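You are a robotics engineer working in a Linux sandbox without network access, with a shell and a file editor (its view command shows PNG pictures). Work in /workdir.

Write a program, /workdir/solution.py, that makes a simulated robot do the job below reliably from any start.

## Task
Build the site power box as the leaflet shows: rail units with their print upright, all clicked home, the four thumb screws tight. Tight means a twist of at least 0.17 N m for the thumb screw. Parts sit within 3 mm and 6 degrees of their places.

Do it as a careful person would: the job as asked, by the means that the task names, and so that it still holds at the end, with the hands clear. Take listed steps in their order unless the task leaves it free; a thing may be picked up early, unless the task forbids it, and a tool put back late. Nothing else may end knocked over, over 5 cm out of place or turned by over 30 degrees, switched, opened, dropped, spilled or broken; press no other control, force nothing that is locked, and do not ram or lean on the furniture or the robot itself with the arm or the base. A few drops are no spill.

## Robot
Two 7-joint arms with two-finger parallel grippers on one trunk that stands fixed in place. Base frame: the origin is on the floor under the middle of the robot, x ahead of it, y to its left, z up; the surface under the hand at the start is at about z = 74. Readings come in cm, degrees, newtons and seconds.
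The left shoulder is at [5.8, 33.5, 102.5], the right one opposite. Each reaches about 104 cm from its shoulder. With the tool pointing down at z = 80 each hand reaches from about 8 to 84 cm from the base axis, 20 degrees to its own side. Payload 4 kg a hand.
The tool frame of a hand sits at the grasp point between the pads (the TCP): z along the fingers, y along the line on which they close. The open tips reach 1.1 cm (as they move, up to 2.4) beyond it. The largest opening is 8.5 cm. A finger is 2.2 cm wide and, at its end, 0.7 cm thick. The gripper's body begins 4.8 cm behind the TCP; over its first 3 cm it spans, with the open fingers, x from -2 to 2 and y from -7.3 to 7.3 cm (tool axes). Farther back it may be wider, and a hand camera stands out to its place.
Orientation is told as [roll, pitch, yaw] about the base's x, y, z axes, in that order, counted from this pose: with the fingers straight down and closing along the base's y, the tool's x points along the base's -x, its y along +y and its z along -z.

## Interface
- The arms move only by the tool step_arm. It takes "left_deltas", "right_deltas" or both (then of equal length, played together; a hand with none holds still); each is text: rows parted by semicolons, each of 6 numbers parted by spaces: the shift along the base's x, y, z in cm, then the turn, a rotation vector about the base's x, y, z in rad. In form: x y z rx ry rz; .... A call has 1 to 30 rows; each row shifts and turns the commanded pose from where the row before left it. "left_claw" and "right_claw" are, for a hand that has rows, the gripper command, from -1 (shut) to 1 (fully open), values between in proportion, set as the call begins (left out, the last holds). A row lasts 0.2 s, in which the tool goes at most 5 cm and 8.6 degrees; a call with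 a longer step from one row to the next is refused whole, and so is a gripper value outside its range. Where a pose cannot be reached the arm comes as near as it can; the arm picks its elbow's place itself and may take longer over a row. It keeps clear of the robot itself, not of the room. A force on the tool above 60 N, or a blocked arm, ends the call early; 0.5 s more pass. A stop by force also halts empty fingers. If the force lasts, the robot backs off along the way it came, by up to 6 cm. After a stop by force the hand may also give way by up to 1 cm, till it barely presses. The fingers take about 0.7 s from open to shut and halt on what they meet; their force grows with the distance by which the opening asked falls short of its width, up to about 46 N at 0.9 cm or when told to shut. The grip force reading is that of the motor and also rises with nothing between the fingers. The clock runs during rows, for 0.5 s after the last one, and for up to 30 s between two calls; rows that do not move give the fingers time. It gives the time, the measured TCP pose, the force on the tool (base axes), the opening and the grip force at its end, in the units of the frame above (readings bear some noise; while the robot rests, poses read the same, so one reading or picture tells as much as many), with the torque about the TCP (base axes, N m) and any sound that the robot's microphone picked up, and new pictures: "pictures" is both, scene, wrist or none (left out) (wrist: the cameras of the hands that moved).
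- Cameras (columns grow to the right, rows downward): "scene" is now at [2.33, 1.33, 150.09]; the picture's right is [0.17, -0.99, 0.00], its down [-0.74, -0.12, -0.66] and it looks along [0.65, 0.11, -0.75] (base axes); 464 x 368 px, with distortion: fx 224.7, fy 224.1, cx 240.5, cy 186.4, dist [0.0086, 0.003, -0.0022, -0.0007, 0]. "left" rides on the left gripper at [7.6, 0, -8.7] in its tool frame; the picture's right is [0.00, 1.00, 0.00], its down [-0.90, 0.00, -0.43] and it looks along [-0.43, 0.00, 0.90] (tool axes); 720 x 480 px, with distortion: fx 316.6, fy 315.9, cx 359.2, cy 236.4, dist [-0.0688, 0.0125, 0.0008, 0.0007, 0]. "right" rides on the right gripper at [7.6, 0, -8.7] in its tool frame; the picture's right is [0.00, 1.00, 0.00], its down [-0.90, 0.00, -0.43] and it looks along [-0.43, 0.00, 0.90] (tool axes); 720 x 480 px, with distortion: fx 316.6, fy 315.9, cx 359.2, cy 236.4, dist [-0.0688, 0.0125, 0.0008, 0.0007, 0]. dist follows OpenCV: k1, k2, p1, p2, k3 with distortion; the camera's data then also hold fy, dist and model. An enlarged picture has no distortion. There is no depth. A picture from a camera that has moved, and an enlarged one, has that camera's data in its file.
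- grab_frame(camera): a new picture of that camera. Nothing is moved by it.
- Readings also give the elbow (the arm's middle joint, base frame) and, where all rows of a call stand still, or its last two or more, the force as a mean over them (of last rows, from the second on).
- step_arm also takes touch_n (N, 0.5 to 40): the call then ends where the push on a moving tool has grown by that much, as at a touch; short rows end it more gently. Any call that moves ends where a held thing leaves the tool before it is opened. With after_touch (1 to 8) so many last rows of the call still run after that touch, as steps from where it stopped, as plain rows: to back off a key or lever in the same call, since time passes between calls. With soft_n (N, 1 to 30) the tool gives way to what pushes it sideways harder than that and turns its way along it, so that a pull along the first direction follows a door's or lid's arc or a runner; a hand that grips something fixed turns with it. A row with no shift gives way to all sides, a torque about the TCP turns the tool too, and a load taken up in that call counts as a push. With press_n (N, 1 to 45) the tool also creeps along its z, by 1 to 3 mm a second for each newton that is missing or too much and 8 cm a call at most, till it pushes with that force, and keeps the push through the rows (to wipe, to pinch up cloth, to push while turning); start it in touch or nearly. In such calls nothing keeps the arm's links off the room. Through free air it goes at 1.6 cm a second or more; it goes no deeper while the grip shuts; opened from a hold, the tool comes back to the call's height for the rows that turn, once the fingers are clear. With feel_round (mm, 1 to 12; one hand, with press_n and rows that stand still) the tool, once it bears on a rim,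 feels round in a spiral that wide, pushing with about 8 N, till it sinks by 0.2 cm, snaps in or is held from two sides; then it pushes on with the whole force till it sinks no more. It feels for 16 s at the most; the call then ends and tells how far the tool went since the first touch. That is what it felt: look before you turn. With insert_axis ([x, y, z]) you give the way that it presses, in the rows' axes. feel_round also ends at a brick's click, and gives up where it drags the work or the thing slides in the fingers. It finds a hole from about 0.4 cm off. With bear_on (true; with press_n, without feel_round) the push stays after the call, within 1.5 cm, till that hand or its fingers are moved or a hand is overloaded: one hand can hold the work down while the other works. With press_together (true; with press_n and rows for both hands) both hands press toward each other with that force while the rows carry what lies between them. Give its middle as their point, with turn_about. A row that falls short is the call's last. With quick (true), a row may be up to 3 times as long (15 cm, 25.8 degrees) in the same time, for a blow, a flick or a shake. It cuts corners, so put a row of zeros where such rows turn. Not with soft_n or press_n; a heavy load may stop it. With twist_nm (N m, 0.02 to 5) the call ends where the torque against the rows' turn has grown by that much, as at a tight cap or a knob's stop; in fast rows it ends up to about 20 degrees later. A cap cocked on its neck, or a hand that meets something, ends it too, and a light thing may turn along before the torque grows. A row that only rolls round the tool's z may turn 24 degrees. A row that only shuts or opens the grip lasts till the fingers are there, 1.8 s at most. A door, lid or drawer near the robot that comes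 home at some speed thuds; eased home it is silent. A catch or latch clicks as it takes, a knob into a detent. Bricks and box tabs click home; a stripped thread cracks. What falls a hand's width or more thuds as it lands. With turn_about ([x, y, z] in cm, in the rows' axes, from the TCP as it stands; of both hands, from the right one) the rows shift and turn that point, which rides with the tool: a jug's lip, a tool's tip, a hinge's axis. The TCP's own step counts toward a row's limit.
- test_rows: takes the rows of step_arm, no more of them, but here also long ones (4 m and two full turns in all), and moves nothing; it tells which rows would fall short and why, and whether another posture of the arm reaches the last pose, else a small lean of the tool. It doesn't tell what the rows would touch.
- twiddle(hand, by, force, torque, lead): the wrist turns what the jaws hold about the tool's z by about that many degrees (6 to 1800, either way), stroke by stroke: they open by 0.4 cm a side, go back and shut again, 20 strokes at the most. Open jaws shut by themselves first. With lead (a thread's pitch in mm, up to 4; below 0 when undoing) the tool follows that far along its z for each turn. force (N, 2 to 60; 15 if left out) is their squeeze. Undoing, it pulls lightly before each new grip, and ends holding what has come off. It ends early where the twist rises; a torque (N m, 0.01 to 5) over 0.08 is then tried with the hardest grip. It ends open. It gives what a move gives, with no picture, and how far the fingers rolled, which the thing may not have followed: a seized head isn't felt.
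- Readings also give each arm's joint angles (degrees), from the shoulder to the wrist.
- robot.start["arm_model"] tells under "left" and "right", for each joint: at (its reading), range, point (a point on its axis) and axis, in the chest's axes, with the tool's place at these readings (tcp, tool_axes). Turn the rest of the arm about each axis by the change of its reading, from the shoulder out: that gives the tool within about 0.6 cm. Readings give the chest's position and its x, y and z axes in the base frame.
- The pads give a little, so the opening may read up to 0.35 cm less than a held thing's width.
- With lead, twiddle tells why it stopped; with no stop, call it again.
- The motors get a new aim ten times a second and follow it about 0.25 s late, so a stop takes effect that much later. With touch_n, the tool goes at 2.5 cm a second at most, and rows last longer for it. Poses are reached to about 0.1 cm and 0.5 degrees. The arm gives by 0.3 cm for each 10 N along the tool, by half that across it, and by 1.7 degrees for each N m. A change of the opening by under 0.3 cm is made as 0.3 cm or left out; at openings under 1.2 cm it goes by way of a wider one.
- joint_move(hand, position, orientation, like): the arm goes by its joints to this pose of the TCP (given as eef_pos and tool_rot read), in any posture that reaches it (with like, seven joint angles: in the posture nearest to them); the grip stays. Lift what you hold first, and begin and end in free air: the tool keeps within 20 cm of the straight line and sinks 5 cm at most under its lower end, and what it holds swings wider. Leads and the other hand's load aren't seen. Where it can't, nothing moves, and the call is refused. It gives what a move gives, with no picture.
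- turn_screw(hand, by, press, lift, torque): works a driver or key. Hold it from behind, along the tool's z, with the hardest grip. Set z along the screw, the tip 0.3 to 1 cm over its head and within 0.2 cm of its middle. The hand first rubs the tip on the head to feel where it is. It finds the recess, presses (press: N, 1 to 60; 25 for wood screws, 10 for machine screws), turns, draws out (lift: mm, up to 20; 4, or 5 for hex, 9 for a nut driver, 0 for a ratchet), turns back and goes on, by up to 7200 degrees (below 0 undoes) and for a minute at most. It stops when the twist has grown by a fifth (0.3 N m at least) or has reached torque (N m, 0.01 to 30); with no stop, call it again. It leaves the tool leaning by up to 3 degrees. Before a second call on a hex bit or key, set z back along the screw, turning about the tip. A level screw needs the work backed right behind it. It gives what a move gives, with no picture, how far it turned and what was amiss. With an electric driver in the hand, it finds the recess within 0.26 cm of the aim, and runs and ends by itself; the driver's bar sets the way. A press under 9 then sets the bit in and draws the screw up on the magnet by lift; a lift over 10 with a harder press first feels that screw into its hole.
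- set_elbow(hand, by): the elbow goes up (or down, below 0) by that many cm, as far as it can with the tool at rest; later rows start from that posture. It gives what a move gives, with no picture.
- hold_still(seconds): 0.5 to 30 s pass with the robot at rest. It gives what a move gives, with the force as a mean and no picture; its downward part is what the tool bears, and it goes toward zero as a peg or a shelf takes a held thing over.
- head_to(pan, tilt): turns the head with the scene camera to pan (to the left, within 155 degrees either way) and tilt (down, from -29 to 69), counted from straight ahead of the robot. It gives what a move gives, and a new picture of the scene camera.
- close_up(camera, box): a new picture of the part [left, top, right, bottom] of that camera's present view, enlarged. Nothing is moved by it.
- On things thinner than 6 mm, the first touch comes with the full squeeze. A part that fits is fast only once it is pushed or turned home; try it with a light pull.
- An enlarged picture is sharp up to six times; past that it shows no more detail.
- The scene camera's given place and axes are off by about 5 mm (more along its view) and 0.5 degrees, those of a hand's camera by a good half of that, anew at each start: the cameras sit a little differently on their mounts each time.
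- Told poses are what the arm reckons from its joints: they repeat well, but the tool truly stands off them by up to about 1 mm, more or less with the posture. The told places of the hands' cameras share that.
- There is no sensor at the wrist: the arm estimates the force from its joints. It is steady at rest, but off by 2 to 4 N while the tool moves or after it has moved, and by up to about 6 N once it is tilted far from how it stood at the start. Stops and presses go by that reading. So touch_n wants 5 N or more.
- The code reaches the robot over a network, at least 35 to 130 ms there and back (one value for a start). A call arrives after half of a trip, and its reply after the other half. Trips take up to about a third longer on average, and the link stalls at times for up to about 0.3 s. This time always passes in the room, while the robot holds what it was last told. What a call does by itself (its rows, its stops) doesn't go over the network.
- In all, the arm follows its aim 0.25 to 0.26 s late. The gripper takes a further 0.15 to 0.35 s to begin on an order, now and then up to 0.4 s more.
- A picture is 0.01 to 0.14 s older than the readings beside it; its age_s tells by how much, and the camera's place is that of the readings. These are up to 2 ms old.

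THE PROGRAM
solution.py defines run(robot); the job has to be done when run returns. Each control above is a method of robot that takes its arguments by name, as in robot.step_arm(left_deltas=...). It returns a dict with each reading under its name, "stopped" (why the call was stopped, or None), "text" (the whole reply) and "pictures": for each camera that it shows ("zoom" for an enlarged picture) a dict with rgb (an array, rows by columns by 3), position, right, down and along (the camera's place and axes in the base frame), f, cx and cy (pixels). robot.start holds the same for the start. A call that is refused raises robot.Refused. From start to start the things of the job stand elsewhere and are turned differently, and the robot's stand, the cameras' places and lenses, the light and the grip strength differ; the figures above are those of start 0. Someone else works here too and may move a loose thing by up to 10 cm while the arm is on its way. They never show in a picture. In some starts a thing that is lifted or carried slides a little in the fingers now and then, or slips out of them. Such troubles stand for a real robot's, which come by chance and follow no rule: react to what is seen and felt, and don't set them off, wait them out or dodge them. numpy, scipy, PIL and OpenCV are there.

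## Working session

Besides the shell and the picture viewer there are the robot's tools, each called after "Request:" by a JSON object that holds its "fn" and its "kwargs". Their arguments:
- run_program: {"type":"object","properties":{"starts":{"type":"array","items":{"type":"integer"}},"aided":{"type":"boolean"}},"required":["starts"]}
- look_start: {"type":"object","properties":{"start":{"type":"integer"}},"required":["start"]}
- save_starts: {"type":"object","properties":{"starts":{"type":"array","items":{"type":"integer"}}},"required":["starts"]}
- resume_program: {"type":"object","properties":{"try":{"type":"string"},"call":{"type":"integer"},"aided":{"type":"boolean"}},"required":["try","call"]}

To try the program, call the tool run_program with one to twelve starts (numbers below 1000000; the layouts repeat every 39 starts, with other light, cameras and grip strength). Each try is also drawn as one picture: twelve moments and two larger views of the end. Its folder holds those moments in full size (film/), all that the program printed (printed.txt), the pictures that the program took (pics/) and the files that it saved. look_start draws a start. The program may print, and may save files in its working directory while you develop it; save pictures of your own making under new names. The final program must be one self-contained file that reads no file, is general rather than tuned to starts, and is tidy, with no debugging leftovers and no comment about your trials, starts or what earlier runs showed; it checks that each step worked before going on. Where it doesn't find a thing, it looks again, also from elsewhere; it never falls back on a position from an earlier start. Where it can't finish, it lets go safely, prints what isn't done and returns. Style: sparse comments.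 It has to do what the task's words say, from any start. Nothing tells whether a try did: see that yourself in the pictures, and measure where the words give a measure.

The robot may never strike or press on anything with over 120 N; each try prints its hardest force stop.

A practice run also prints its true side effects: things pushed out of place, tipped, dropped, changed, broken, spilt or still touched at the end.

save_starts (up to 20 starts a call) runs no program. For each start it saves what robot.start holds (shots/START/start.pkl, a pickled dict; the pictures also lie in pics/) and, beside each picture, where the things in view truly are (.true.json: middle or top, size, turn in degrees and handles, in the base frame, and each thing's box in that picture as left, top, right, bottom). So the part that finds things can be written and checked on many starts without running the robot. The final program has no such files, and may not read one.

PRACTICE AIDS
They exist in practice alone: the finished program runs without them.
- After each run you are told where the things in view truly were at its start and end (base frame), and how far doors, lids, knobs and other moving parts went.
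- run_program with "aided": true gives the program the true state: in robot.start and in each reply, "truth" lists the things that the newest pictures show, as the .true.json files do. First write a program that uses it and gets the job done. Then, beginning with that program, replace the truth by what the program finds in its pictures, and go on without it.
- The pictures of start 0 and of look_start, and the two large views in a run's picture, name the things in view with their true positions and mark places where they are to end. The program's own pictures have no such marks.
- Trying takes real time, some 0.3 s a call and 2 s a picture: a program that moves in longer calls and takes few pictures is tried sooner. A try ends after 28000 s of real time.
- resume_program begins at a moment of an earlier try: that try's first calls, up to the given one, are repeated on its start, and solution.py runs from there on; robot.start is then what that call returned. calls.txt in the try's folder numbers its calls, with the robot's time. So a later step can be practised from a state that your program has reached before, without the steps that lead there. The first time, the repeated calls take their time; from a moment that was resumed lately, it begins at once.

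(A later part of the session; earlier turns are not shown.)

```bash
cd /workdir; cat src/60_job.py my/dbg.py my/e1.py my/build.sh my/env.py; ls my
```

```text
# ---------------------------------------------------------------- the job

AHEAD, AT_HAND = (150, 10, 570, 290), (70, 10, 650, 397)


class Job:
    def __init__(self, robot):
        readings = dict(robot.start)
        self.arms = [Arm(robot, name, readings) for name in HANDS]
        self.scene = Scene(table_middle(robot.start["pictures"]["scene"]))
        self.active = None

    def relief(self, *but):
        return Relief(self.scene.table, self.scene.parts(*but))

    def park(self, arm):
        arm.travel(pose((36, 48 * arm.kinematics.side, 105), turn("z", 180) @ DOWN), self.relief(), opening=WIDEST)

    def use(self, arm):
        if self.active not in (None, arm):
            self.park(self.active)
        self.active = arm

    # ------------------------------------------------------------ looking

    def overlook(self, point, far, arms=None, yaws=range(90, 271, 30), leans=(0, 25, 45)):
        """A picture of a point from far cm away."""
        choices = []
        for arm in arms or self.arms:
            turns = pose(rotation=(turn("z", yaws)[:, None] @ turn("y", leans) @ DOWN).reshape(-1, 3, 3))
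            cameras = turns @ arm.mount
            tools = pose(point - far * cameras[:, :3, :3] @ unit(np.array([0, -0.27, 1])) - cameras[:, :3, 3]) @ turns
            costs = arm.kinematics.strain(tools) + angle(arm.aim, tools) / 90 + 3 * (arm is not self.active)
            choices.append((costs.min(), arm, tools[costs.argmin()]))
        cost, arm, tool = min(choices, key=lambda choice: choice[0])
        if not np.isfinite(cost):
            return None
        self.use(arm)
        arm.travel(tool, self.relief(), opening=None if arm.held else WIDEST)
        return arm.picture(AHEAD)

    def sweep(self, arm, extra=()):
        """Pictures of the arm's half of the table."""
        spots = [(-19, 16), (-19, 45), (7, 45), (7, 16)]
        places = [np.r_[self.scene.table + (x, y * arm.kinematics.side), TABLE_Z] for x, y in spots]
        pictures = [self.overlook(p, 48, [arm], [180], [25]) or self.overlook(p, 45, [arm]) for p in places]
        pictures += [self.overlook(np.r_[self.scene.table - (9, 0), TABLE_Z], 36, [arm], [yaw]) for yaw in extra]
        return [p for p in pictures if p]

    def survey(self):
        for arm in self.arms:
            arm.line(raised(arm.aim, max(0, 105 - arm.aim[2, 3])), opening=WIDEST)
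        self.active, pictures = self.arms[0], []
        for arm in self.arms[::-1]:
            own = self.sweep(arm, (90, 270))
            arm.camera.balance(own)
            pictures += own
        scene = self.scene
        scene.search(pictures, LARGE, single=True)
        calibrate(pictures, [t for t in scene.known if t.kind is not LEAFLET], [])
        scene.search(pictures)
        calibrate(pictures, [t for t in scene.known if t.kind not in (LEAFLET, WINDOW, SCREW, BUSBAR)], [])
        for thing in scene.lost:
            thing.last = None
        self.recover([place for picture in pictures for place in scene.strangers(picture)])

    def recover(self, suspects=()):
        """Looks for lost things: where they were and at unexplained places, then all over the table."""
        scene, tried = self.scene, []
        for place in [t.last for t in scene.lost if t.last is not None] + list(suspects):
            if scene.lost and all(np.linalg.norm(place - other) > 8 for other in tried):
                tried.append(place)
                self.rescan(place)
        for arm in sorted(self.arms, key=lambda arm: arm is not self.active):
            if scene.lost:
                scene.search(self.sweep(arm))

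    def rescan(self, place):
        picture = self.overlook(np.r_[place[:2], TABLE_Z], 38)
        if picture:
            self.scene.confirm(picture, place)
            self.scene.search([picture])

    def look(self, arm, focus):
        """Checks the surroundings of a point from where the hand is; tells whether all was as believed."""
        scene, picture = self.scene, arm.picture(AT_HAND)
        carried = self.check_hold(arm, picture) if arm.held else []
        lost = len(scene.lost)
        scene.confirm(picture, focus, carried)
        odd = [place for place in scene.strangers(picture, carried) if np.linalg.norm((place - focus)[:2]) < 10]
        return len(scene.lost) == lost, odd

    def check_hold(self, arm, picture):
        """Measures how the thing lies in the fingers."""
        thing, tool = arm.held, arm.tool
        thing.pose = tool @ arm.hold
        fit(thing, [picture], self.scene.parts(), IN_HAND, backed(tool, 1 - fingertip(arm.gap)))
        thing.merit = judge(thing, [picture], self.scene.parts())
        arm.hold = inv(tool) @ thing.pose
        return thing.parts

    # ------------------------------------------------------------ handling

    def take(self, move):
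        arm, thing, grasps = move.arm, move.thing, grasps_of(move.thing.kind)
        tool, width = thing.pose @ move.hold, grasps.widths[move.grasp]
        arm.travel(tool, self.relief(), opening=grasps.openings[move.grasp])
        if arm.line(tool, 2.0, touch_n=12)["stopped"]:
            raise Failed(f"the fingers met something at the {thing.kind.name}")
        arm.grip(0.0)
        if not -0.45 < arm.gap - width < 0.25:
            raise Failed(f"the fingers did not close on the {thing.kind.name}")
        arm.held, arm.hold = thing, inv(move.hold)
        self.scene.things.remove(thing)
        arm.line(raised(arm.aim, 1.5), 0.75)

    def release(self, arm, opening):
        thing = arm.held
        thing.pose = arm.tool @ arm.hold
        arm.grip(opening)
        arm.held = None
        return thing

    def put(self, move):
        arm, thing = move.arm, move.thing
        arm.travel(move.goal @ inv(arm.hold), self.relief())
        self.look(arm, move.goal[:3, 3])
        tool = move.goal @ inv(arm.hold)
        arm.line(raised(tool, arm.aim[2, 3] - tool[2, 3]))
        opening = grasps_of(thing.kind).openings[move.grasp]
        if move.anchor is None:
            arm.line(tool, 2.0, touch_n=10)
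            self.release(arm, opening)
            thing.pose, thing.handled, thing.shunned = thing.kind.settled(thing.pose), thing.handled + 1, 0.0
            self.scene.things.append(thing)
        else:
            self.seat(arm, tool)
            self.release(arm, opening)
            self.scene.case.seated.append((thing.kind, move.place))
        arm.line(raised(arm.aim, 2.5), 1.25)
        arm.aim = arm.aim

    def seat(self, arm, tool):
        arm.line(raised(tool, -0.4), 2.0, touch_n=10)
        if arm.held.kind not in (SCREW, COVER):
            for force in (25, 45):
                reply = arm.run([arm.aim] * 5, press_n=force, insert_axis=[0, 0, -1])
                if "click" in reply["text"]:
                    break

    def advance(self, kind, seat):
        """One move toward seating a part; tells whether it is seated."""
        scene, move = self.scene, None
        for _ in range(4):
            self.recover()
            things = [t for t in scene.known if t.kind is kind]
            move = next_move(scene, self.arms, [move.thing] if move and move.thing in things else things, seat, move)
            arm, view = move.arm, standoff(move.thing.pose @ move.hold)
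            if arm is self.active and getattr(self, "seen", None) is move.thing and distance(arm.aim, view) < 8 and angle(arm.aim, view) < 35:
                break
            self.use(arm)
            arm.travel(view, self.relief(), [move.thing.pose @ move.hold], WIDEST)
            fine, odd = self.look(arm, move.thing.centre)
            self.seen = move.thing if fine else None
        self.seen = None
        self.take(move)
        self.put(move)
        return move.anchor is scene.case

    def build(self):
        self.survey()
        for kind, place in STEPS:
            while not self.advance(kind, pose(place)):
                pass


def run(robot):
    Job(robot).build()


# ======== DEBUG
import time, pickle, traceback, os, re
LOG = open("log.txt", "w")
def log(*a):
    print(*a, file=LOG, flush=True)
def fmt(m):
    return "%s t%.0f h%.0f" % (np.round(m[:3, 3], 2), np.degrees(np.arccos(min(1, abs(m[2, 2])))), heading(m))
def diff(a, b):
    d = inv(a) @ b
    return "%s %s" % (np.round(d[:3, 3], 2), np.round(np.degrees(rotvec(d[:3, :3])), 1))
NCALL, TRUTH, JOB = [0], [None], [None]
_call = Arm.call
def call(self, control, **arguments):
    t0 = self.readings["time_s"]
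    reply = _call(self, control, **arguments)
    NCALL[0] += 1
    if reply.get("truth"): TRUTH[0] = reply["truth"]
    opts = {k: (v.count(";") + 1 if isinstance(v, str) else np.round(v, 2).tolist()) for k, v in arguments.items() if k not in ("hand", "camera", "box")}
    extra = [l for l in reply["text"].split("\n") if not re.match(r"(left|right|chest|head|time_s)[_ :]", l) and l.strip()]
    if control != "close_up":
        log("#%d %.0fs %s %s" % (NCALL[0], reply["time_s"], control[:5], " ".join("%s=%s" % (k.replace("left_", "L").replace("right_", "R"), v) for k, v in opts.items())),
            "| z%.2f err%s a%.1f F%s g%.2f" % (self.tool[2, 3], np.round(self.tool[:3, 3] - self.aim[:3, 3], 2), angle(self.tool, self.aim), self.reading("wrist_force").round(0), self.gap),
            "STOP " + str(reply["stopped"]) if reply["stopped"] else "", " / ".join(extra)[:VERBOSE])
    return reply
VERBOSE = 400
Arm.call = call
def draw(p, things, name):
    im = p.rgb.copy()
    for t in things:
        if not p.shows(t.centre, -250): continue
        e = Edges(t, [q for o in things if o is not t for q in o.parts], p, .2)
        if not e.count: continue
        near = (e.weights * np.exp(-(e.offsets / max(.06 / e.pixel, 1.3)) ** 2 / 2)).max(1)
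        for u, n, c in zip(p.project(e.points), near, e.crease):
            cv2.circle(im, tuple((u * 16).round().astype(int)), 12, (0, 255, 255) if c else (255, 0, 255) if n > .15 else (255, 255, 0) if n > .04 else (255, 0, 0), -1, cv2.LINE_AA, 4)
    cv2.imwrite(name, im[..., ::-1], [1, 88])
_picture = Arm.picture
LAST = [None]
def picture(self, box):
    LAST[0] = _picture(self, box)
    return LAST[0]
Arm.picture = picture
def truth_error(t):
    if not TRUTH[0] or t.kind in (SCREW, WINDOW, STRIP, LEAFLET): return ""
    d = min(TRUTH[0], key=lambda q: np.linalg.norm(q["centre"] - t.centre))
    return "e%s" % np.round(t.centre - d["centre"], 1)
_look = Job.look
def look(self, arm, focus):
    for t in self.scene.known: t.merit = None
    before, hold = {t: t.pose for t in self.scene.known}, arm.hold
    r = _look(self, arm, focus)
    draw(LAST[0], self.scene.known + ([arm.held] if arm.held else []), "v%03d.jpg" % NCALL[0])
    log("  look v%03d" % NCALL[0], "odd", [o.round() for o in r[1]], "; ".join("%s %.2f %s" % (t.kind.name[:6], t.merit, "LOST" if t.pose is None else "d%.2f%s %s" % (np.linalg.norm(t.centre - apply(p, t.kind.shape.centre)), "o" * t.oriented, truth_error(t))) for t, p in before.items() if t.merit is not None))
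    if arm.held: log("  hold %.2f" % arm.held.merit, np.round(apply(arm.hold, arm.held.kind.shape.centre) - apply(hold, arm.held.kind.shape.centre), 2), np.round(np.degrees(rotvec(arm.hold[:3, :3] @ hold[:3, :3].T)), 1), truth_error(arm.held))
    return r
Job.look = look
_take = Job.take
def take(self, move):
    g = grasps_of(move.thing.kind)
    log("TAKE", move.thing.kind.name, move.arm.name, "cost %.1f w%.1f tilt %.0f/%.0f" % (move.cost, g.widths[move.grasp], tilt(move.thing.pose @ move.hold), tilt(move.goal @ move.hold)), fmt(move.thing.pose), "->", "seat" if move.anchor else fmt(move.goal))
    return _take(self, move)
Job.take = take
_survey = Job.survey
def survey(self):
    _survey(self)
    log("SURVEY lost", [t.kind.name for t in self.scene.lost], "; ".join("%s %.2f%s %s" % (t.kind.name[:6], t.merit, "o" * t.oriented, np.round(t.centre).astype(int)) for t in self.scene.known))
    for a in self.arms: log(" cam", a.camera.gain.round(2), diff(np.eye(4), a.camera.correction))
Job.survey = survey
KINDS = [CASE, LEAFLET, STRIP] + [k for k, _ in STEPS]
def snapshot(job):
    s = job.scene
    return dict(table=s.table, active=job.active.name, seated=[(KINDS.index(k), p) for k, p in s.case.seated],
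                things=[(KINDS.index(t.kind), t.pose, t.oriented, t.handled) for t in s.things],
                arms=[(a.camera.correction, a.camera.gain, a.mount, a.aim, a.opening) for a in job.arms], call=NCALL[0])
_advance = Job.advance
def advance(self, kind, seat):
    pickle.dump(snapshot(self), open("s%03d.pkl" % NCALL[0], "wb"))
    log("== %s at call %d cpu %.0f real %.0f" % (kind.name, NCALL[0], time.process_time(), time.time() - T0))
    return _advance(self, kind, seat)
Job.advance = advance
T0 = time.time()
def restore(robot, path):
    d = pickle.load(open(path, "rb"))
    first = pickle.load(open("/workdir/shots/0/start.pkl", "rb"))
    class R:
        start = {**first, **{k: v for k, v in robot.start.items() if k != "pictures"}}
        def __getattr__(self, k): return getattr(robot, k)
    job = Job(R())
    job.scene = Scene(d["table"]); job.scene.things = []
    for k, p, o, h in d["things"]:
        t = job.scene.case if KINDS[k] is CASE else Thing(KINDS[k])
        t.pose, t.oriented, t.handled = p, o, h
        job.scene.things.append(t)
    job.scene.case.seated = [(KINDS[k], p) for k, p in d["seated"]]
    for a, v in zip(job.arms, d["arms"]): a.camera.correction, a.camera.gain, a.mount, a.aim, a.opening = v
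    job.active = job.arms[HANDS.index(d["active"])]
    NCALL[0] = d["call"]
    return job
def guarded(f):
    try: f()
    except Exception:
        log(traceback.format_exc()); print(traceback.format_exc()[-600:])
    print("calls", NCALL[0], "cpu %.0f real %.0f" % (time.process_time(), time.time() - T0))
def run(robot):
    def f():
        job=Job(robot); job.survey()
        for kind, place in STEPS[:4]:
            while not job.advance(kind, pose(place)): pass
        job.park(job.active)
    guarded(f)
cd /workdir; cat src/*.py "$@" > solution.py; python -c "import ast;ast.parse(open('solution.py').read())"
import glob,json,pickle,time,os
from PIL import Image
exec(''.join(open(f).read() for f in sorted(glob.glob('/workdir/src/*.py'))))
def truth(s):
    T={}
    for f in glob.glob(f'/workdir/shots/{s%39}/pics/*.true.json'):
        d=json.load(open(f))
        for t in (d if isinstance(d,list) else d['things']): T[t['name'],tuple(t['centre'])]=t
    return list(T.values())
MOUNT=pose([7.6,0,-8.7],np.array([[0,1,0],[-.9026,0,-.4305],[-.4305,0,.9026]]).T)
def loadpic(f,cam,gap=8.5):
    d=json.load(open(f+'.json')); d['rgb']=np.array(Image.open(f+'.png').convert('RGB'))
    return Picture(d,cam,camera_pose(d)@inv(MOUNT),gap)
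def overlay(p,things,others=[]):
    im=p.rgb.copy()
    for t in things:
        e=Edges(t,[q for o in things if o is not t for q in o.parts]+others,p,.2)
        if not e.count: continue
        near=(e.weights*np.exp(-(e.offsets/max(.06/e.pixel,1.3))**2/2)).max(1)
        for u,n,c in zip(p.project(e.points),near,e.crease): cv2.circle(im,tuple((u*16).round().astype(int)),12,(0,255,255) if c else (255,0,255) if n>.15 else (255,0,0) if n>.04 else (0,0,0),-1,cv2.LINE_AA,4)
    return im
def show(ims,cols=2,f='/workdir/my/m.png',k=1):
    ims=[cv2.resize(i,(int(720*k),int(482*k)),interpolation=cv2.INTER_AREA) for i in ims]; ims+= [ims[0]*0]*(-len(ims)%cols)
    Image.fromarray(np.vstack([np.hstack(ims[i:i+cols]) for i in range(0,len(ims),cols)])).save(f)
build.sh
col.npy
dbg.py
e1.py
env.py
g1.py
g2.py
g3.py
g4.py
gpar.sh
kin0.py
lab0.pkl
lab10.pkl
lab16.pkl
lab21.pkl
lab27.pkl
lab3.pkl
lab38.pkl
lab7.pkl
leaf0.png
leaf1.png
leaf2.png
lib0.py
m.png
m1.pkl
m1.py
m2.png
m2.py
m3.py
m4.py
m5.py
meas.py
mont.py
p1.py
p2.py
p3.py
p4.py
p5.py
p6.py
p7.py
par.sh
scenes0.png
scenes1.png
scenes2.png
scenes3.png
src_old
summ.py
t1.py
t2.py
t3.py
t4.py
v0.py
```

```bash
cd /workdir; grep -n "" runs/009_start2/log.txt | awk -F: '{print}' | grep -E "TAKE|look|hold|SURVEY|cam|==|#13[0-9]|#14[0-9]" | cut -c1-520; ls runs/009_start2 | head -30
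```

```text
28:SURVEY lost ['window'] case 0.89o [56 -3 77]; leafle 0.85o [85 -2 87]; screw  0.71o [41 -7 75]; cable  0.72o [33  4 76]; busbar 0.58o [ 33 -30  75]; main s 0.82o [ 58 -54  76]; earth  0.66o [ 74 -32  76]; surge  0.73o [ 68 -39  77]; supply 0.83 [ 69 -48  75]; circui 0.84o [ 37 -54  75]; circui 0.79o [ 52 -30  75]; circui 0.78o [ 61 -24  75]; neutra 0.77o [ 55 -40  77]; earth  0.84o [ 47 -51  75]; yellow 0.79 [ 41 -21  77]; blue o 0.76 [ 40 -38  77]; blue o 0.66 [ 35 -11  77]; cover 0.81o [65 35 76]; thumb  0.69o
29: cam [0.77 0.8  0.82] [-0.23  0.03  0.09] [-0.2  0.5  0.1]
30: cam [0.98 0.99 1.02] [ 0.18  0.1  -0.38] [-0.1 -0.1 -0. ]
31:== cable gland at call 47 cpu 45 real 130
43:  look v067 odd [] screw  0.83 d0.09o ; cable  0.92 d0.11o e[-0.1 -0.   0. ]; thumb  0.53 d0.36o ; thumb  0.20 LOST
56:  look v089 odd [] screw  0.85 d0.02o ; cable  0.89 d0.04o e[-0.1 -0.   0. ]; thumb  0.52 d0.09o ; thumb  0.54 d0.12o 
68:  look v109 odd [] screw  0.81 d0.03o ; cable  0.88 d0.02o e[-0.  -0.1  0. ]; thumb  0.58 d0.04o ; thumb  0.50 d0.09o 
81:#130 255s step_ Rdeltas=8 Rclaw=1.0 | z85.17 err[-0.05 -0.03  0.03] a0.2 F[-1.  1.  1.] g8.51  
82:  look v131 odd [] screw  0.94 d0.04o ; cable  0.89 d0.04o e[-0.1 -0.   0. ]; thumb  0.57 d0.06o ; thumb  0.49 d0.07o 
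83:TAKE cable gland right cost 2.8 w3.4 tilt 0/0 [33.33  3.78 74.  ] t0 h146 -> seat
84:#132 257s step_ Rdeltas=2 Rclaw=0.06 | z81.61 err[-0.03 -0.07  0.01] a0.2 F[-2. -1.  0.] g4.52  
85:#133 259s step_ Rdeltas=3 touch_n=12 | z77.17 err[-0.07 -0.08  0.03] a0.2 F[-1. -1.  1.] g4.52  
86:#134 261s step_ Rdeltas=1 Rclaw=-1.0 | z77.18 err[-0.08 -0.08  0.04] a0.2 F[-1. -1.  1.] g3.38  
87:#135 262s step_ Rdeltas=2 | z78.69 err[-0.01 -0.03  0.05] a0.2 F[ 1. -0.  0.] g3.38  
88:#136 267s step_ Rdeltas=20 | z84.56 err[-0.08 -0.07  0.02] a0.4 F[-1. -0. -0.] g3.38  
89:  look v137 odd [] case 0.84 d0.14o e[0.  0.1 0. ]; cover 0.78 d0.12o e[ 0.1  0.1 -0. ]; thumb  0.67 d0.24o 
90:  hold 0.49 [-0.18  0.11  0.08] [-0.1 -0.5  0.2] e[ 0.1  0.1 -0.1]
91:#138 268s step_ Rdeltas=1 | z84.58 err[ 0.01 -0.08  0.04] a0.1 F[ 1.  1. -1.] g3.38  
92:#139 271s step_ Rdeltas=3 touch_n=10 | z79.16 err[ 0.05 -0.07  0.34] a0.3 F[ 1. -0.  6.] g3.38  
93:#140 273s step_ Rdeltas=5 press_n=25 insert_axis=[0, 0, -1] | z79.17 err[0.11 0.04 0.35] a0.4 F[-4. -5. 25.] g3.38  
94:#141 274s step_ Rdeltas=5 press_n=45 insert_axis=[0, 0, -1] | z79.03 err[ 0.05  0.   -0.14] a0.3 F[-11. -12.  44.] g3.38  
95:#142 276s step_ Rdeltas=1 Rclaw=0.06 | z79.00 err[-0.05 -0.01 -0.03] a0.1 F[-1.  2.  2.] g4.48  
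96:#143 278s step_ Rdeltas=2 | z78.35 err[-0.17 -0.17 -3.18] a0.6 F[ 1. -2. -0.] g4.48  
97:== busbar at call 143 cpu 68 real 271
98:#144 284s step_ Rdeltas=30 Rclaw=1.0 | z101.21 err[-0.28 -0.   -3.22] a0.5 F[ 0.  1. -0.] g8.47  
99:#145 286s step_ Rdeltas=8 Rclaw=1.0 | z106.38 err[-0.29 -0.02 -3.26] a0.6 F[ 1.  0. -1.] g8.47  
116:    pictures = [self.overlook(p, 48, [arm], [180], [25]) or self.overlook(p, 45, [arm]) for p in places]
118:  File "solution.py", line 1403, in overlook
calls.txt
film
film.png
log.txt
pics
printed.txt
s047.pkl
s143.pkl
solution.py
v067.jpg
v089.jpg
v109.jpg
v131.jpg
v137.jpg
```

```bash
cd /workdir; sed -n 136,147p runs/009_start2/calls.txt | cut -c1-400; cat runs/009_start2/printed.txt | tail -20; sed -n 100,135p runs/009_start2/log.txt | cut -c1-200; cat my/t1.py | head -40
```

```text
136 266.9 s step_arm
137 267.0 s close_up
138 268.2 s step_arm
139 271.1 s step_arm
140 272.7 s step_arm
141 274.3 s step_arm
142 276.3 s step_arm
143 277.5 s step_arm
144 284.3 s step_arm
145 286.5 s step_arm
 File "solution.py", line 1410, in sweep
    pictures = [self.overlook(p, 48, [arm], [180], [25]) or self.overlook(p, 45, [arm]) for p in places]
                                                            ~~~~~~~~~~~~~^^^^^^^^^^^^^^
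  File "solution.py", line 1403, in overlook
    arm.travel(tool, self.relief(), opening=None if arm.held else WIDEST)
    ~~~~~~~~~~^^^^^^^^^^^^^^^^^^^^^^^^^^^^^^^^^^^^^^^^^^^^^^^^^^^^^^^^^^^
  File "solution.py", line 1192, in travel
    raise Failed(f"the {self.name} arm did not arrive: {reply['stopped']}")
<run_path>.Failed: the right arm did not arrive: None

calls 145 cpu 68 real 275
Traceback (most recent call last):
  File "solution.py", line 1644, in guarded
    try: f()
         ~^^
  File "solution.py", line 1652, in f
    while not job.advance(kind, pose(place)): pass
              ~~~~~~~~~~~^^^^^^^^^^^^^^^^^^^
  File "solution.py", line 1623, in advance
    return _advance(self, kind, seat)
  File "solution.py", line 1519, in advance
    self.recover()
    ~~~~~~~~~~~~^^
  File "solution.py", line 1440, in recover
    scene.search(self.sweep(arm))
                 ~~~~~~~~~~^^^^^
  File "solution.py", line 1410, in sweep
    pictures = [self.overlook(p, 48, [arm], [180], [25]) or self.overlook(p, 45, [arm]) for p in places]
                                                            ~~~~~~~~~~~~~^^^^^^^^^^^^^^
  File "solution.py", line 1403, in overlook
    arm.travel(tool, self.relief(), opening=None if arm.held else WIDEST)
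    ~~~~~~~~~~^^^^^^^^^^^^^^^^^^^^^^^^^^^^^^^^^^^^^^^^^^^^^^^^^^^^^^^^^^^
  File "solution.py", line 1192, in travel
    raise Failed(f"the {self.name} arm did not arrive: {reply['stopped']}")
<run_path>.Failed: the right arm did not arrive: None

def run(robot):
    b=B(robot)
    import time
    def view(h,name,t,dist,yaw,lean,size):
        p,R=b.campose(t,dist,yaw,lean)
        try: b.jm(h,p,R)
        except robot.Refused as e: print(name,'refused',e); return
        b.zoom(h,name,size)
    view('right','mcb_top',[48.6,-26.8,75.8],22,0,0,120)
    view('right','surge_top',[58.8,-15.2,75.8],22,0,0,120)
    view('right','out_top',[50.2,-11.9,77],22,0,0,140)
    view('right','yel_top',[59.1,-4.9,81],22,0,0,110)
    view('right','neu_top',[62.3,-23.8,79],22,0,0,120)
    view('right','red_top',[74.4,-8.1,77.6],22,0,0,150)
    view('right','mcb_front',[48.6,-26.8,75],22,180,50,120)
    view('right','mcb_back',[48.6,-26.8,75],22,0,50,120)
    view('right','yel_side',[59.1,-4.9,78],24,45,55,140)
    b.jm('right',[45,-35,105],R0)
    view('left','gland_top',[52,28.7,76],20,0,0,90)
    view('left','gland_side',[52,28.7,76],20,0,55,90)
    view('left','gland_side2',[52,28.7,76],20,-90,55,90)
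    view('left','bus_side',[52.7,13.7,75.4],22,0,55,180)
    view('left','bus_top',[54,13.7,75.4],22,0,0,200)
    view('left','case_top',[70,15,75],35,0,0,210)
    view('left','case_side',[70,15,75],33,-60,40,240)
    view('left','win_side',[57,50,75],28,0,45,220)
    view('left','cover_side',[86.4,46.8,75],38,0,45,220)
```

```bash
cd /workdir; python my/mont.py my/m.png 2 1 runs/009_start2/v067.jpg runs/009_start2/v131.jpg runs/009_start2/v137.jpg; cat my/mont.py; ls runs/009_start2/film; ls runs/009_start2/pics | head -40
```

```text
import sys
from PIL import Image, ImageDraw
# usage: mont.py out cols scale files...
out,cols,sc=sys.argv[1],int(sys.argv[2]),float(sys.argv[3]); fs=sys.argv[4:]
ims=[Image.open(f).convert('RGB') for f in fs]
w=int(max(i.width for i in ims)*sc); h=int(max(i.height for i in ims)*sc)
M=Image.new('RGB',(w*cols,h*((len(ims)+cols-1)//cols)))
for k,(i,f) in enumerate(zip(ims,fs)):
    i=i.resize((int(i.width*sc),int(i.height*sc)),Image.LANCZOS); ImageDraw.Draw(i).text((3,3),f.split('/')[-1][:-4],fill=(255,0,255))
    M.paste(i,((k%cols)*w,(k//cols)*h))
M.save(out)
00_0s.png
01_21s.png
02_35s.png
03_57s.png
04_95s.png
05_117s.png
06_132s.png
07_165s.png
08_185s.png
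09_224s.png
10_253s.png
11_287s.png
000_left.json
000_left.png
000_right.json
000_right.png
000_scene.json
000_scene.png
006_zoom.json
006_zoom.png
009_zoom.json
009_zoom.png
011_zoom.json
011_zoom.png
013_zoom.json
013_zoom.png
019_zoom.json
019_zoom.png
022_zoom.json
022_zoom.png
026_zoom.json
026_zoom.png
028_zoom.json
028_zoom.png
030_zoom.json
030_zoom.png
033_zoom.json
033_zoom.png
035_zoom.json
035_zoom.png
038_zoom.json
038_zoom.png
041_zoom.json
041_zoom.png
043_zoom.json
043_zoom.png
046_zoom.json
046_zoom.png
048_zoom.json
048_zoom.png
052_zoom.json
052_zoom.png
```

View /workdir/my/m.png

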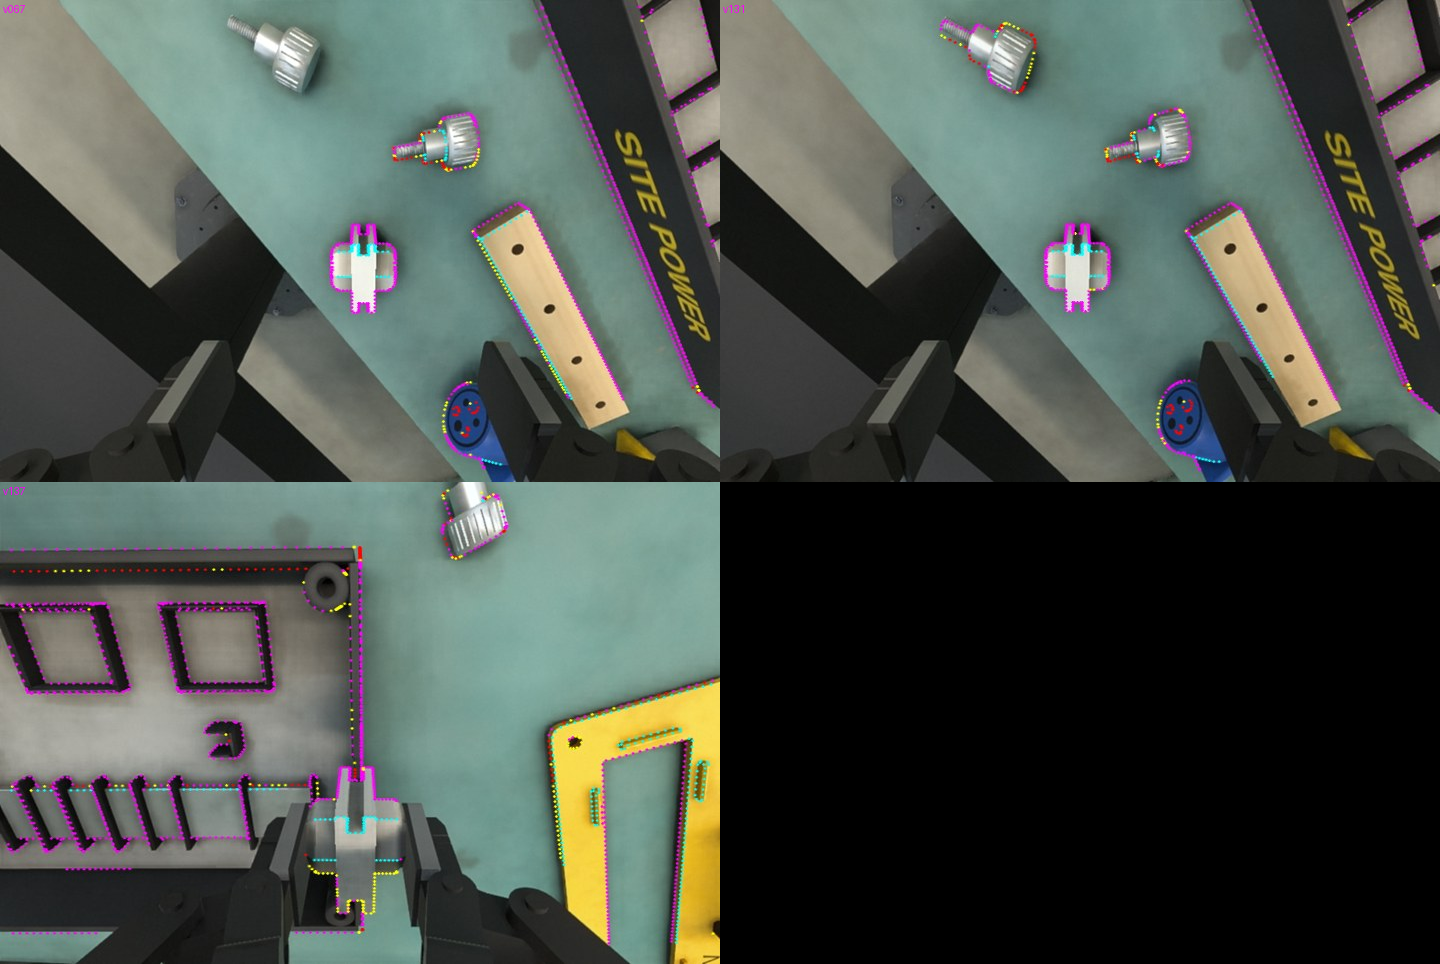

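```bash
cd /workdir; cat > solution.py <<'E'
import numpy as np
def run(robot):
    def s(rows, full=False, **k):
        r=robot.step_arm(right_deltas=rows, **k)
        print(rows[:40],k,'->',r['right_eef_pos'],r['right_wrist_force'],r['right_finger_gap'],r['stopped'],'t',r['time_s'])
        if full: print(r['text'][:200],'...',r['text'][-500:], [k for k in r if not k.startswith(('left','right'))])
        return r
    print(robot.start['right_eef_pos'])
    Z='0 0 0 0 0 0'
    s('0 0 -2 0 0 0;0 0 -2 0 0 0;0 0 -2 0 0 0;0 0 -1 0 0 0',True,touch_n=10)
    s(Z)
    s('0 0 0.5 0 0 0')
    s('0 0 0.5 0 0 0')
    s('0 0 -1 0 0 0')
    s(';'.join([Z]*5),True,press_n=25)
    s(Z)
    s('0 0 0.2 0 0 0')
    s('0 0 0.2 0 0 0')
    s(';'.join([Z]*5),True,press_n=45,insert_axis=[0,0,-1])
    s(Z)
    s(Z,right_claw=0.06)
    s('0 0 0.5 0 0 0')
    s('0 0 2 0 0 0')
    s('0 0 2 0 0 0')
E
```

```text
(no output)
```

Request:
{"fn": "resume_program", "kwargs": {"try": "009_start2", "call": 138}}

```text
start 2: the program ran to its end; ended at 286 s after 15 calls; force stops 0; side effects: none; picture: runs/010_start2/film.png
truly, at the start (base frame, cm): power box case middle [55.9, -3.2, 76.7], turned -89.0 degrees; copper busbar middle [33.4, -30.3, 75.4], turned 92.0 degrees; cable gland middle [33.4, 3.8, 75.7], turned 146.0 degrees; power box cover middle [65.1, 34.9, 76.2], turned -161.0 degrees; main switch middle [57.8, -53.6, 75.8], turned -80.0 degrees; earth leakage trip middle [73.9, -32.1, 75.8], turned -97.0 degrees; surge arrester middle [67.7, -39.3, 77.0], turned -103.0 degrees; supply lamp middle [69.6, -48.4, 74.9], turned -170.0 degrees; circuit breaker middle [37.3, -54.0, 74.9], turned -20.0 degrees; circuit breaker middle [61.0, -24.5,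 74.9], turned 97.0 degrees; circuit breaker middle [52.4, -30.2, 74.9], turned 45.0 degrees; neutral block middle [55.2, -40.4, 77.0], turned -69.0 degrees; earth block middle [46.9, -50.6, 74.9], turned -176.0 degrees; yellow site outlet middle [41.5, -21.4, 76.6], turned -20.0 degrees; blue site outlet middle [35.0, -11.0, 76.6], turned -65.0 degrees; blue site outlet middle [39.9, -37.8, 76.6], turned -85.0 degrees
truly, at the end (base frame, cm): power box case middle [55.9, -3.2, 76.7], turned -89.0 degrees; copper busbar middle [33.4, -30.3, 75.4], turned 92.0 degrees; cable gland middle [55.5, 11.1, 77.7], turned -89.0 degrees; power box cover middle [65.1, 34.9, 76.2], turned -161.0 degrees; main switch middle [57.8, -53.6, 75.8], turned -80.0 degrees; earth leakage trip middle [73.9, -32.1, 75.8], turned -97.0 degrees; surge arrester middle [67.7, -39.3, 77.0], turned -103.0 degrees; supply lamp middle [69.6, -48.4, 74.9], turned -170.0 degrees; circuit breaker middle [61.0, -24.5, 74.9], turned 97.0 degrees; circuit breaker middle [52.4, -30.2, 74.9], turned 45.0 degrees; neutral block middle [55.2, -40.4, 77.0], turned -69.0 degrees; yellow site outlet middle [41.5, -21.4, 76.6], turned -20.0 degrees; blue site outlet middle [35.0, -11.0, 76.6], turned -65.0 degrees; blue site outlet middle [39.9, -37.8, 76.6], turned -85.0 degrees; breaker window middle [40.0, 34.5, 75.2], turned 84.0 degrees; thumb screw middle [35.9, 14.5, 75.1], turned 118.0 degrees
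7
0 0 0 0 0 0;0 0 0 0 0 0;0 0 0 0 0 0;0 0  {'press_n': 25} -> [55.53, 11.14, 79.15] [-6.6, -6.3, 24.9] 3.38 None t 276.3
time_s: 276.3
left_eef_pos: [35.93, 48.07, 105.39]
left_tool_rot: [0.0, 0.1, -179.9]
left_wrist_force: [2.1, 1.0, 0.9]
left_mean force: [2.2, 0.9, 0.86]
left_ft_torque: [-0.27, 0.28, -0.03]
left_finge ... _tool_rot: [0.0, 0.2, 1.3]
right_wrist_force: [-6.6, -6.3, 24.9]
right_mean force: [-3.98, -4.43, 18.17]
right_ft_torque: [-0.08, -0.28, 0.31]
right_finger_gap: 3.38
right_grasp_force: 47.3
right_joint angles: [30.4, 66.5, -33.4, 48.6, 31.9, 71.9, 125.2]
right_elbow: [39.51, -14.1, 119.51]
right joints allow a turn about the tool's z of: [330.0, -60.0]
chest position: [-0.04, -0.02, 102.48]
chest axes: [[1.0, 0.0, 0.0006], [0.0, 1.0, 0.0002], [-0.0006, -0.0002, 1.0]]
head pan, tilt: [-5.1, 55.6] ['stopped', 'text', 'time_s', 'chest position', 'chest axes', 'head pan, tilt', 'pictures']
0 0 0 0 0 0 {} -> [55.54, 11.14, 79.15] [-6.6, -6.0, 24.4] 3.38 None t 277.1
0 0 0.2 0 0 0 {} -> [55.5, 11.14, 79.15] [-4.5, -5.1, 21.8] 3.38 None t 277.9
0 0 0.2 0 0 0 {} -> [55.51, 11.14, 79.15] [-4.8, -5.1, 20.6] 3.38 None t 278.7
0 0 0 0 0 0;0 0 0 0 0 0;0 0 0 0 0 0;0 0  {'press_n': 45, 'insert_axis': [0, 0, -1]} -> [55.57, 11.15, 79.08] [-12.1, -12.6, 44.0] 3.38 None t 280.3
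time_s: 280.3
left_eef_pos: [35.9, 48.03, 105.4]
left_tool_rot: [0.0, 0.1, -179.9]
left_wrist_force: [1.9, 0.9, 0.5]
left_mean force: [1.94, 0.98, 0.45]
left_ft_torque: [-0.2, 0.29, 0.1]
left_finger_g ... ht_tool_rot: [0.1, 0.0, 1.3]
right_wrist_force: [-12.1, -12.6, 44.0]
right_mean force: [-10.4, -10.67, 38.15]
right_ft_torque: [-0.27, 0.07, 0.22]
right_finger_gap: 3.38
right_grasp_force: 47.6
right_joint angles: [30.5, 66.5, -33.2, 48.8, 31.9, 71.6, 125.1]
right_elbow: [39.5, -14.08, 119.5]
right joints allow a turn about the tool's z of: [330.0, -60.0]
chest position: [-0.1, -0.04, 102.48]
chest axes: [[1.0, 0.0, 0.001], [0.0, 1.0, 0.0004], [-0.001, -0.0004, 1.0]]
head pan, tilt: [-5.1, 55.6] ['stopped', 'text', 'time_s', 'chest position', 'chest axes', 'head pan, tilt', 'pictures']
0 0 0 0 0 0 {} -> [55.58, 11.15, 79.06] [-11.8, -12.3, 43.8] 3.38 None t 281.1
0 0 0 0 0 0 {'right_claw': 0.06} -> [55.57, 11.14, 79.03] [-0.3, -0.4, 0.7] 4.56 None t 283.2
0 0 0.5 0 0 0 {} -> [55.45, 11.06, 76.72] [0.8, -0.3, 4.0] 4.56 None t 284.0
0 0 2 0 0 0 {} -> [55.43, 10.99, 78.47] [-0.5, 0.7, 0.6] 4.56 None t 284.9
0 0 2 0 0 0 {} -> [55.45, 10.99, 80.47] [-0.2, -1.5, 0.6] 4.56 None t 285.9
```

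```bash
cd /workdir; grep -E "\->|sound|click" runs/010_start2/printed.txt | cut -c1-220; head -24 runs/010_start2/printed.txt | cut -c1-200
```

```text
0 0 -2 0 0 0;0 0 -2 0 0 0;0 0 -2 0 0 0;0 {'touch_n': 10} -> [55.56, 11.03, 79.19] [1.2, 0.6, 1.6] 3.38 stopped in row 4 (right hand): the force on the tool changed by as much as was asked; the commanded pose now lies on 
0 0 0 0 0 0 {} -> [55.55, 11.03, 79.19] [2.9, 1.1, 0.6] 3.38 None t 272.3
0 0 0.5 0 0 0 {} -> [55.53, 11.03, 79.65] [2.5, 0.8, 0.8] 3.38 None t 273.1
0 0 0.5 0 0 0 {} -> [55.52, 11.04, 80.17] [3.5, 0.7, 0.1] 3.38 None t 273.9
0 0 -1 0 0 0 {} -> [55.5, 11.06, 79.16] [2.1, 0.3, -0.1] 3.38 None t 274.7
0 0 0 0 0 0;0 0 0 0 0 0;0 0 0 0 0 0;0 0  {'press_n': 25} -> [55.53, 11.14, 79.15] [-6.6, -6.3, 24.9] 3.38 None t 276.3
0 0 0 0 0 0 {} -> [55.54, 11.14, 79.15] [-6.6, -6.0, 24.4] 3.38 None t 277.1
0 0 0.2 0 0 0 {} -> [55.5, 11.14, 79.15] [-4.5, -5.1, 21.8] 3.38 None t 277.9
0 0 0.2 0 0 0 {} -> [55.51, 11.14, 79.15] [-4.8, -5.1, 20.6] 3.38 None t 278.7
0 0 0 0 0 0;0 0 0 0 0 0;0 0 0 0 0 0;0 0  {'press_n': 45, 'insert_axis': [0, 0, -1]} -> [55.57, 11.15, 79.08] [-12.1, -12.6, 44.0] 3.38 None t 280.3
0 0 0 0 0 0 {} -> [55.58, 11.15, 79.06] [-11.8, -12.3, 43.8] 3.38 None t 281.1
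0 0 0 0 0 0 {'right_claw': 0.06} -> [55.57, 11.14, 79.03] [-0.3, -0.4, 0.7] 4.56 None t 283.2
0 0 0.5 0 0 0 {} -> [55.45, 11.06, 76.72] [0.8, -0.3, 4.0] 4.56 None t 284.0
0 0 2 0 0 0 {} -> [55.43, 10.99, 78.47] [-0.5, 0.7, 0.6] 4.56 None t 284.9
0 0 2 0 0 0 {} -> [55.45, 10.99, 80.47] [-0.2, -1.5, 0.6] 4.56 None t 285.9
[55.5, 11.02, 84.58]
0 0 -2 0 0 0;0 0 -2 0 0 0;0 0 -2 0 0 0;0 {'touch_n': 10} -> [55.56, 11.03, 79.19] [1.2, 0.6, 1.6] 3.38 stopped in row 4 (right hand): the force on the tool changed by as much as was asked; the command
time_s: 271.5
left_eef_pos: [35.98, 48.09, 105.36]
left_tool_rot: [0.0, 0.0, -179.9]
left_wrist_force: [2.1, 0.9, 0.9]
left_ft_torque: [-0.26, 0.28, -0.02]
left_finger_gap: 8.51
left_grasp_force: 0.0
 ... ght_finger_gap: 3.38
right_grasp_force: 46.4
right_joint angles: [30.4, 66.6, -33.5, 48.5, 31.9, 72.3, 125.3]
right_elbow: [39.52, -14.1, 119.49]
right joints allow a turn about the tool's z of: [330.0, -60.0]
chest position: [0.01, 0.0, 102.48]
chest axes: [[1.0, 0.0, 0.0], [0.0, 1.0, 0.0], [0.0, 0.0, 1.0]]
head pan, tilt: [-5.1, 55.6]
stopped in row 4 (right hand): the force on the tool changed by as much as was asked; the commanded pose now lies on the row's line, as far along as the tool got ['stopped', 'text', 'time_s', 'chest p
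0 0 0 0 0 0 {} -> [55.55, 11.03, 79.19] [2.9, 1.1, 0.6] 3.38 None t 272.3
0 0 0.5 0 0 0 {} -> [55.53, 11.03, 79.65] [2.5, 0.8, 0.8] 3.38 None t 273.1
0 0 0.5 0 0 0 {} -> [55.52, 11.04, 80.17] [3.5, 0.7, 0.1] 3.38 None t 273.9
0 0 -1 0 0 0 {} -> [55.5, 11.06, 79.16] [2.1, 0.3, -0.1] 3.38 None t 274.7
0 0 0 0 0 0;0 0 0 0 0 0;0 0 0 0 0 0;0 0  {'press_n': 25} -> [55.53, 11.14, 79.15] [-6.6, -6.3, 24.9] 3.38 None t 276.3
time_s: 276.3
```

```bash
cd /workdir
cat my/p1.py my/par.sh my/p6.py; sed -n 1,27p runs/009_start2/log.txt | cut -c1-150
```

```text
import sys
exec(open('/workdir/my/env.py').read())
def survey(s,run='008'):
    z=sorted(glob.glob(f'/workdir/runs/{run}_start{s}/pics/*_zoom.png')); cams=[Camera(),Camera()]
    pics=[loadpic(f[:-4],cams[i//4]) for i,f in enumerate(z)]
    for i,c in enumerate(cams): c.balance(pics[4*i:4*i+4])
    table=np.array([float(v) for v in open(f'/workdir/runs/{run}_start{s}/printed.txt').readline().split()[1:3]])
    t0=time.time(); S=Scene(table); S.search(pics,LARGE,True); t1=time.time()
    calibrate(pics,[t for t in S.known if t.kind is not LEAFLET],[]); S.search(pics); tr=truth(s); out=[]
    for t in S.known:
        d=min(tr,key=lambda q:np.linalg.norm(q['centre']-t.centre)); e=np.linalg.norm(d['centre']-t.centre)
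        intr=t.kind not in(LEAFLET,STRIP,WINDOW,SCREW)
        out.append('%s %.2f%s'%(t.kind.name[:7],t.merit,(' BAD %.1f'%e if e>.45 or abs(t.pose[2,2]-np.cos(np.radians(d['tilt'])))>.15 else '') if intr else ' u%.0f'%t.pose[2,2]*(t.kind is SCREW)))
    print(s,'t %.0f %.0f'%(t1-t0,time.time()-t1),'LOST',[t.kind.name for t in S.lost],'|',', '.join(out))
    return pics,S
if __name__=='__main__':
    for s in sys.argv[1:]:
        pics,S=survey(int(s)); pickle.dump([(t.kind.name,t.pose) for t in S.things],open(f'/workdir/my/lab{s}.pkl','wb'))
    show([overlay(pics[i],S.known) for i in (0,2,3,4,6,7)],3,k=.95)
export OMP_NUM_THREADS=1 OPENBLAS_NUM_THREADS=1; cd /workdir
(python my/p1.py 0 7 10 16 > /tmp/a.txt 2>&1 & python my/p1.py 21 27 38 3 > /tmp/b.txt 2>&1; wait); cat /tmp/a.txt /tmp/b.txt
import sys
exec(open('/workdir/my/env.py').read())
KN={k.name:k for k in [CASE,LEAFLET,STRIP]+[k for k,_ in STEPS]}
def load(s):
    z=sorted(glob.glob(f'/workdir/runs/008_start{s}/pics/*_zoom.png')); cams=[Camera(),Camera()]
    pics=[loadpic(f[:-4],cams[i//4]) for i,f in enumerate(z)]
    for i,c in enumerate(cams): c.balance(pics[4*i:4*i+4])
    S=Scene(np.array([float(v) for v in open(f'/workdir/runs/008_start{s}/printed.txt').readline().split()[1:3]]))
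    for t,(n,p) in zip(S.things,pickle.load(open(f'/workdir/my/lab{s}.pkl','rb'))): t.pose=p
    calibrate(pics,[t for t in S.known if t.kind in (CASE,COVER,STRIP)],[])
    return pics,S
def crop(p,t,others,r,k=4,sz=300):
    c=p.project(t.centre); M=np.float32([[sz/2/r,0,sz/2-c[0]*sz/2/r],[0,sz/2/r,sz/2-c[1]*sz/2/r]]); im=cv2.warpAffine(p.rgb,M,(sz,sz),flags=cv2.INTER_CUBIC)
    e=Edges(t,others,p,.3)
    if e.count:
        near=(e.weights*np.exp(-(e.offsets/max(.1/e.pixel,1.3))**2/2)).max(1)
        for u,n,cr in zip(p.project(e.points)@M[:,:2].T+M[:,2],near,e.crease): cv2.circle(im,tuple((u*16).round().astype(int)),22,(0,255,255) if cr else (255,0,255) if n>.2 else (255,255,0) if n>.08 else (255,0,0),-1,cv2.LINE_AA,4)
    return im
def tile(ims,cols):
    ims=ims+[ims[0]*0]*(-len(ims)%cols); Image.fromarray(np.vstack([np.hstack(ims[i:i+cols]) for i in range(0,len(ims),cols)])).save('/workdir/my/m.png')
if __name__=='__main__':
  ims=[]
  for s in (3,21):
    pics,S=load(s)
    for kind,n,r in ((BUSBAR,1,90),(SCREW,3,35)):
        g=sorted(S.guesses(kind,n,pics,False),key=lambda g:-g[0]); print([round(x[0],2) for x in g])
        for m,t in g[:n]:
            for p in [p for p in pics if exposure(t,p,S.parts())>.5][:2]: ims.append(crop(p,t,S.parts(),r))
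    for t in S.known:
        if t.kind in (MAIN,TRIP):
            for p in [p for p in pics if exposure(t,p,S.parts(t))>.5][:2]: ims.append(crop(p,t,S.parts(t),80))
  tile(ims,6)
#1 1s step_ Ldeltas=1 Lclaw=1.0 | z107.69 err[0. 0. 0.] a0.0 F[ 0. -0.  0.] g8.51  
#2 2s step_ Rdeltas=1 Rclaw=1.0 | z105.07 err[-0.04 -0.03  0.07] a0.1 F[-1.  0. -1.] g8.51  
#3 8s step_ Ldeltas=25 Lclaw=1.0 | z104.86 err[-0.15  0.11 -0.14] a0.2 F[0. 2. 0.] g8.51  
#4 11s step_ Rdeltas=13 Rclaw=1.0 | z109.69 err[-0.06 -0.07  0.05] a0.1 F[-1.  0.  2.] g8.51  
#6 15s step_ Rdeltas=14 Rclaw=1.0 | z109.35 err[-0.02 -0.02 -0.03] a0.2 F[-0.  2.  1.] g8.51  
#8 17s step_ Rdeltas=7 Rclaw=1.0 | z109.43 err[-0.06  0.02  0.05] a0.1 F[ 0. -1.  1.] g8.51  
#10 19s step_ Rdeltas=8 Rclaw=1.0 | z109.43 err[-0.05  0.    0.05] a0.1 F[-1. -0. -0.] g8.51  
#12 21s step_ Rdeltas=6 | z101.05 err[-0.06  0.02  0.05] a0.1 F[1. 1. 0.] g8.51  
#13 28s joint position=[42.0, -20.0, 101.0] orientation=[0.0, 0.0, 90.0] like=[19.9, 12.4, 0.0, 99.3, -0.0, 68.3, -109.9] | z101.01 err[0.01 0.03 0.01
#14 30s step_ Rdeltas=6 Rclaw=1.0 | z100.72 err[ 0.03  0.05 -0.06] a0.3 F[-0.  0.  2.] g8.51  
#16 35s step_ Rdeltas=25 Rclaw=1.0 | z100.75 err[-0.08 -0.02 -0.03] a0.0 F[-1.  0.  1.] g8.51  
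#18 39s step_ Rdeltas=13 Rclaw=1.0 | z104.99 err[-0.2  -0.04 -0.01] a0.3 F[-0. -1. -0.] g8.51  
#19 42s step_ Ldeltas=10 Lclaw=1.0 | z109.53 err[-0.11 -0.05 -0.11] a0.3 F[0. 1. 0.] g8.51  
#21 44s step_ Ldeltas=8 Lclaw=1.0 | z109.61 err[-0.04  0.08 -0.03] a0.3 F[-1. -0.  0.] g8.51  
#23 46s step_ Ldeltas=5 Lclaw=1.0 | z109.33 err[-0.09  0.07 -0.03] a0.3 F[1. 1. 0.] g8.51  
#25 48s step_ Ldeltas=8 Lclaw=1.0 | z109.29 err[-0.12  0.02 -0.07] a0.2 F[1. 2. 2.] g8.51  
#27 51s step_ Ldeltas=13 Lclaw=1.0 | z97.67 err[-0.05  0.03 -0.09] a0.4 F[ 1. -0. -0.] g8.51  
#29 57s step_ Ldeltas=25 Lclaw=1.0 | z100.73 err[-0.07 -0.03 -0.06] a0.3 F[-1.  0.  2.] g8.51  
#31 89s step_ Ldeltas=6 Lclaw=1.0 | z109.56 err[-0.16  0.05 -0.08] a0.4 F[-1.  1.  1.] g8.51  
#33 92s step_ Ldeltas=8 Lclaw=1.0 | z109.59 err[-0.16  0.05 -0.05] a0.4 F[0. 1. 1.] g8.51  
#35 95s step_ Ldeltas=14 Lclaw=1.0 | z109.33 err[-0.07  0.02 -0.03] a0.2 F[ 0. -0.  1.] g8.51  
#37 98s step_ Ldeltas=8 Lclaw=1.0 | z109.31 err[-0.13  0.03 -0.05] a0.1 F[ 0.  1. -1.] g8.51  
#39 102s step_ Ldeltas=10 Lclaw=1.0 | z105.03 err[-0.13  0.09  0.03] a0.4 F[1. 0. 1.] g8.51  
#40 104s step_ Rdeltas=8 Rclaw=1.0 | z109.63 err[-0.16  0.04 -0.01] a0.2 F[-0.  1. -1.] g8.51  
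#42 107s step_ Rdeltas=8 Rclaw=1.0 | z109.26 err[-0.16  0.05 -0.12] a0.1 F[1. 0. 1.] g8.51  
#44 110s step_ Rdeltas=7 Rclaw=1.0 | z109.32 err[-0.23 -0.06 -0.06] a0.0 F[ 0.  0. -0.] g8.51  
#46 113s step_ Rdeltas=8 Rclaw=1.0 | z109.33 err[-0.15 -0.05 -0.05] a0.0 F[ 0. -1.  2.] g8.51  
```

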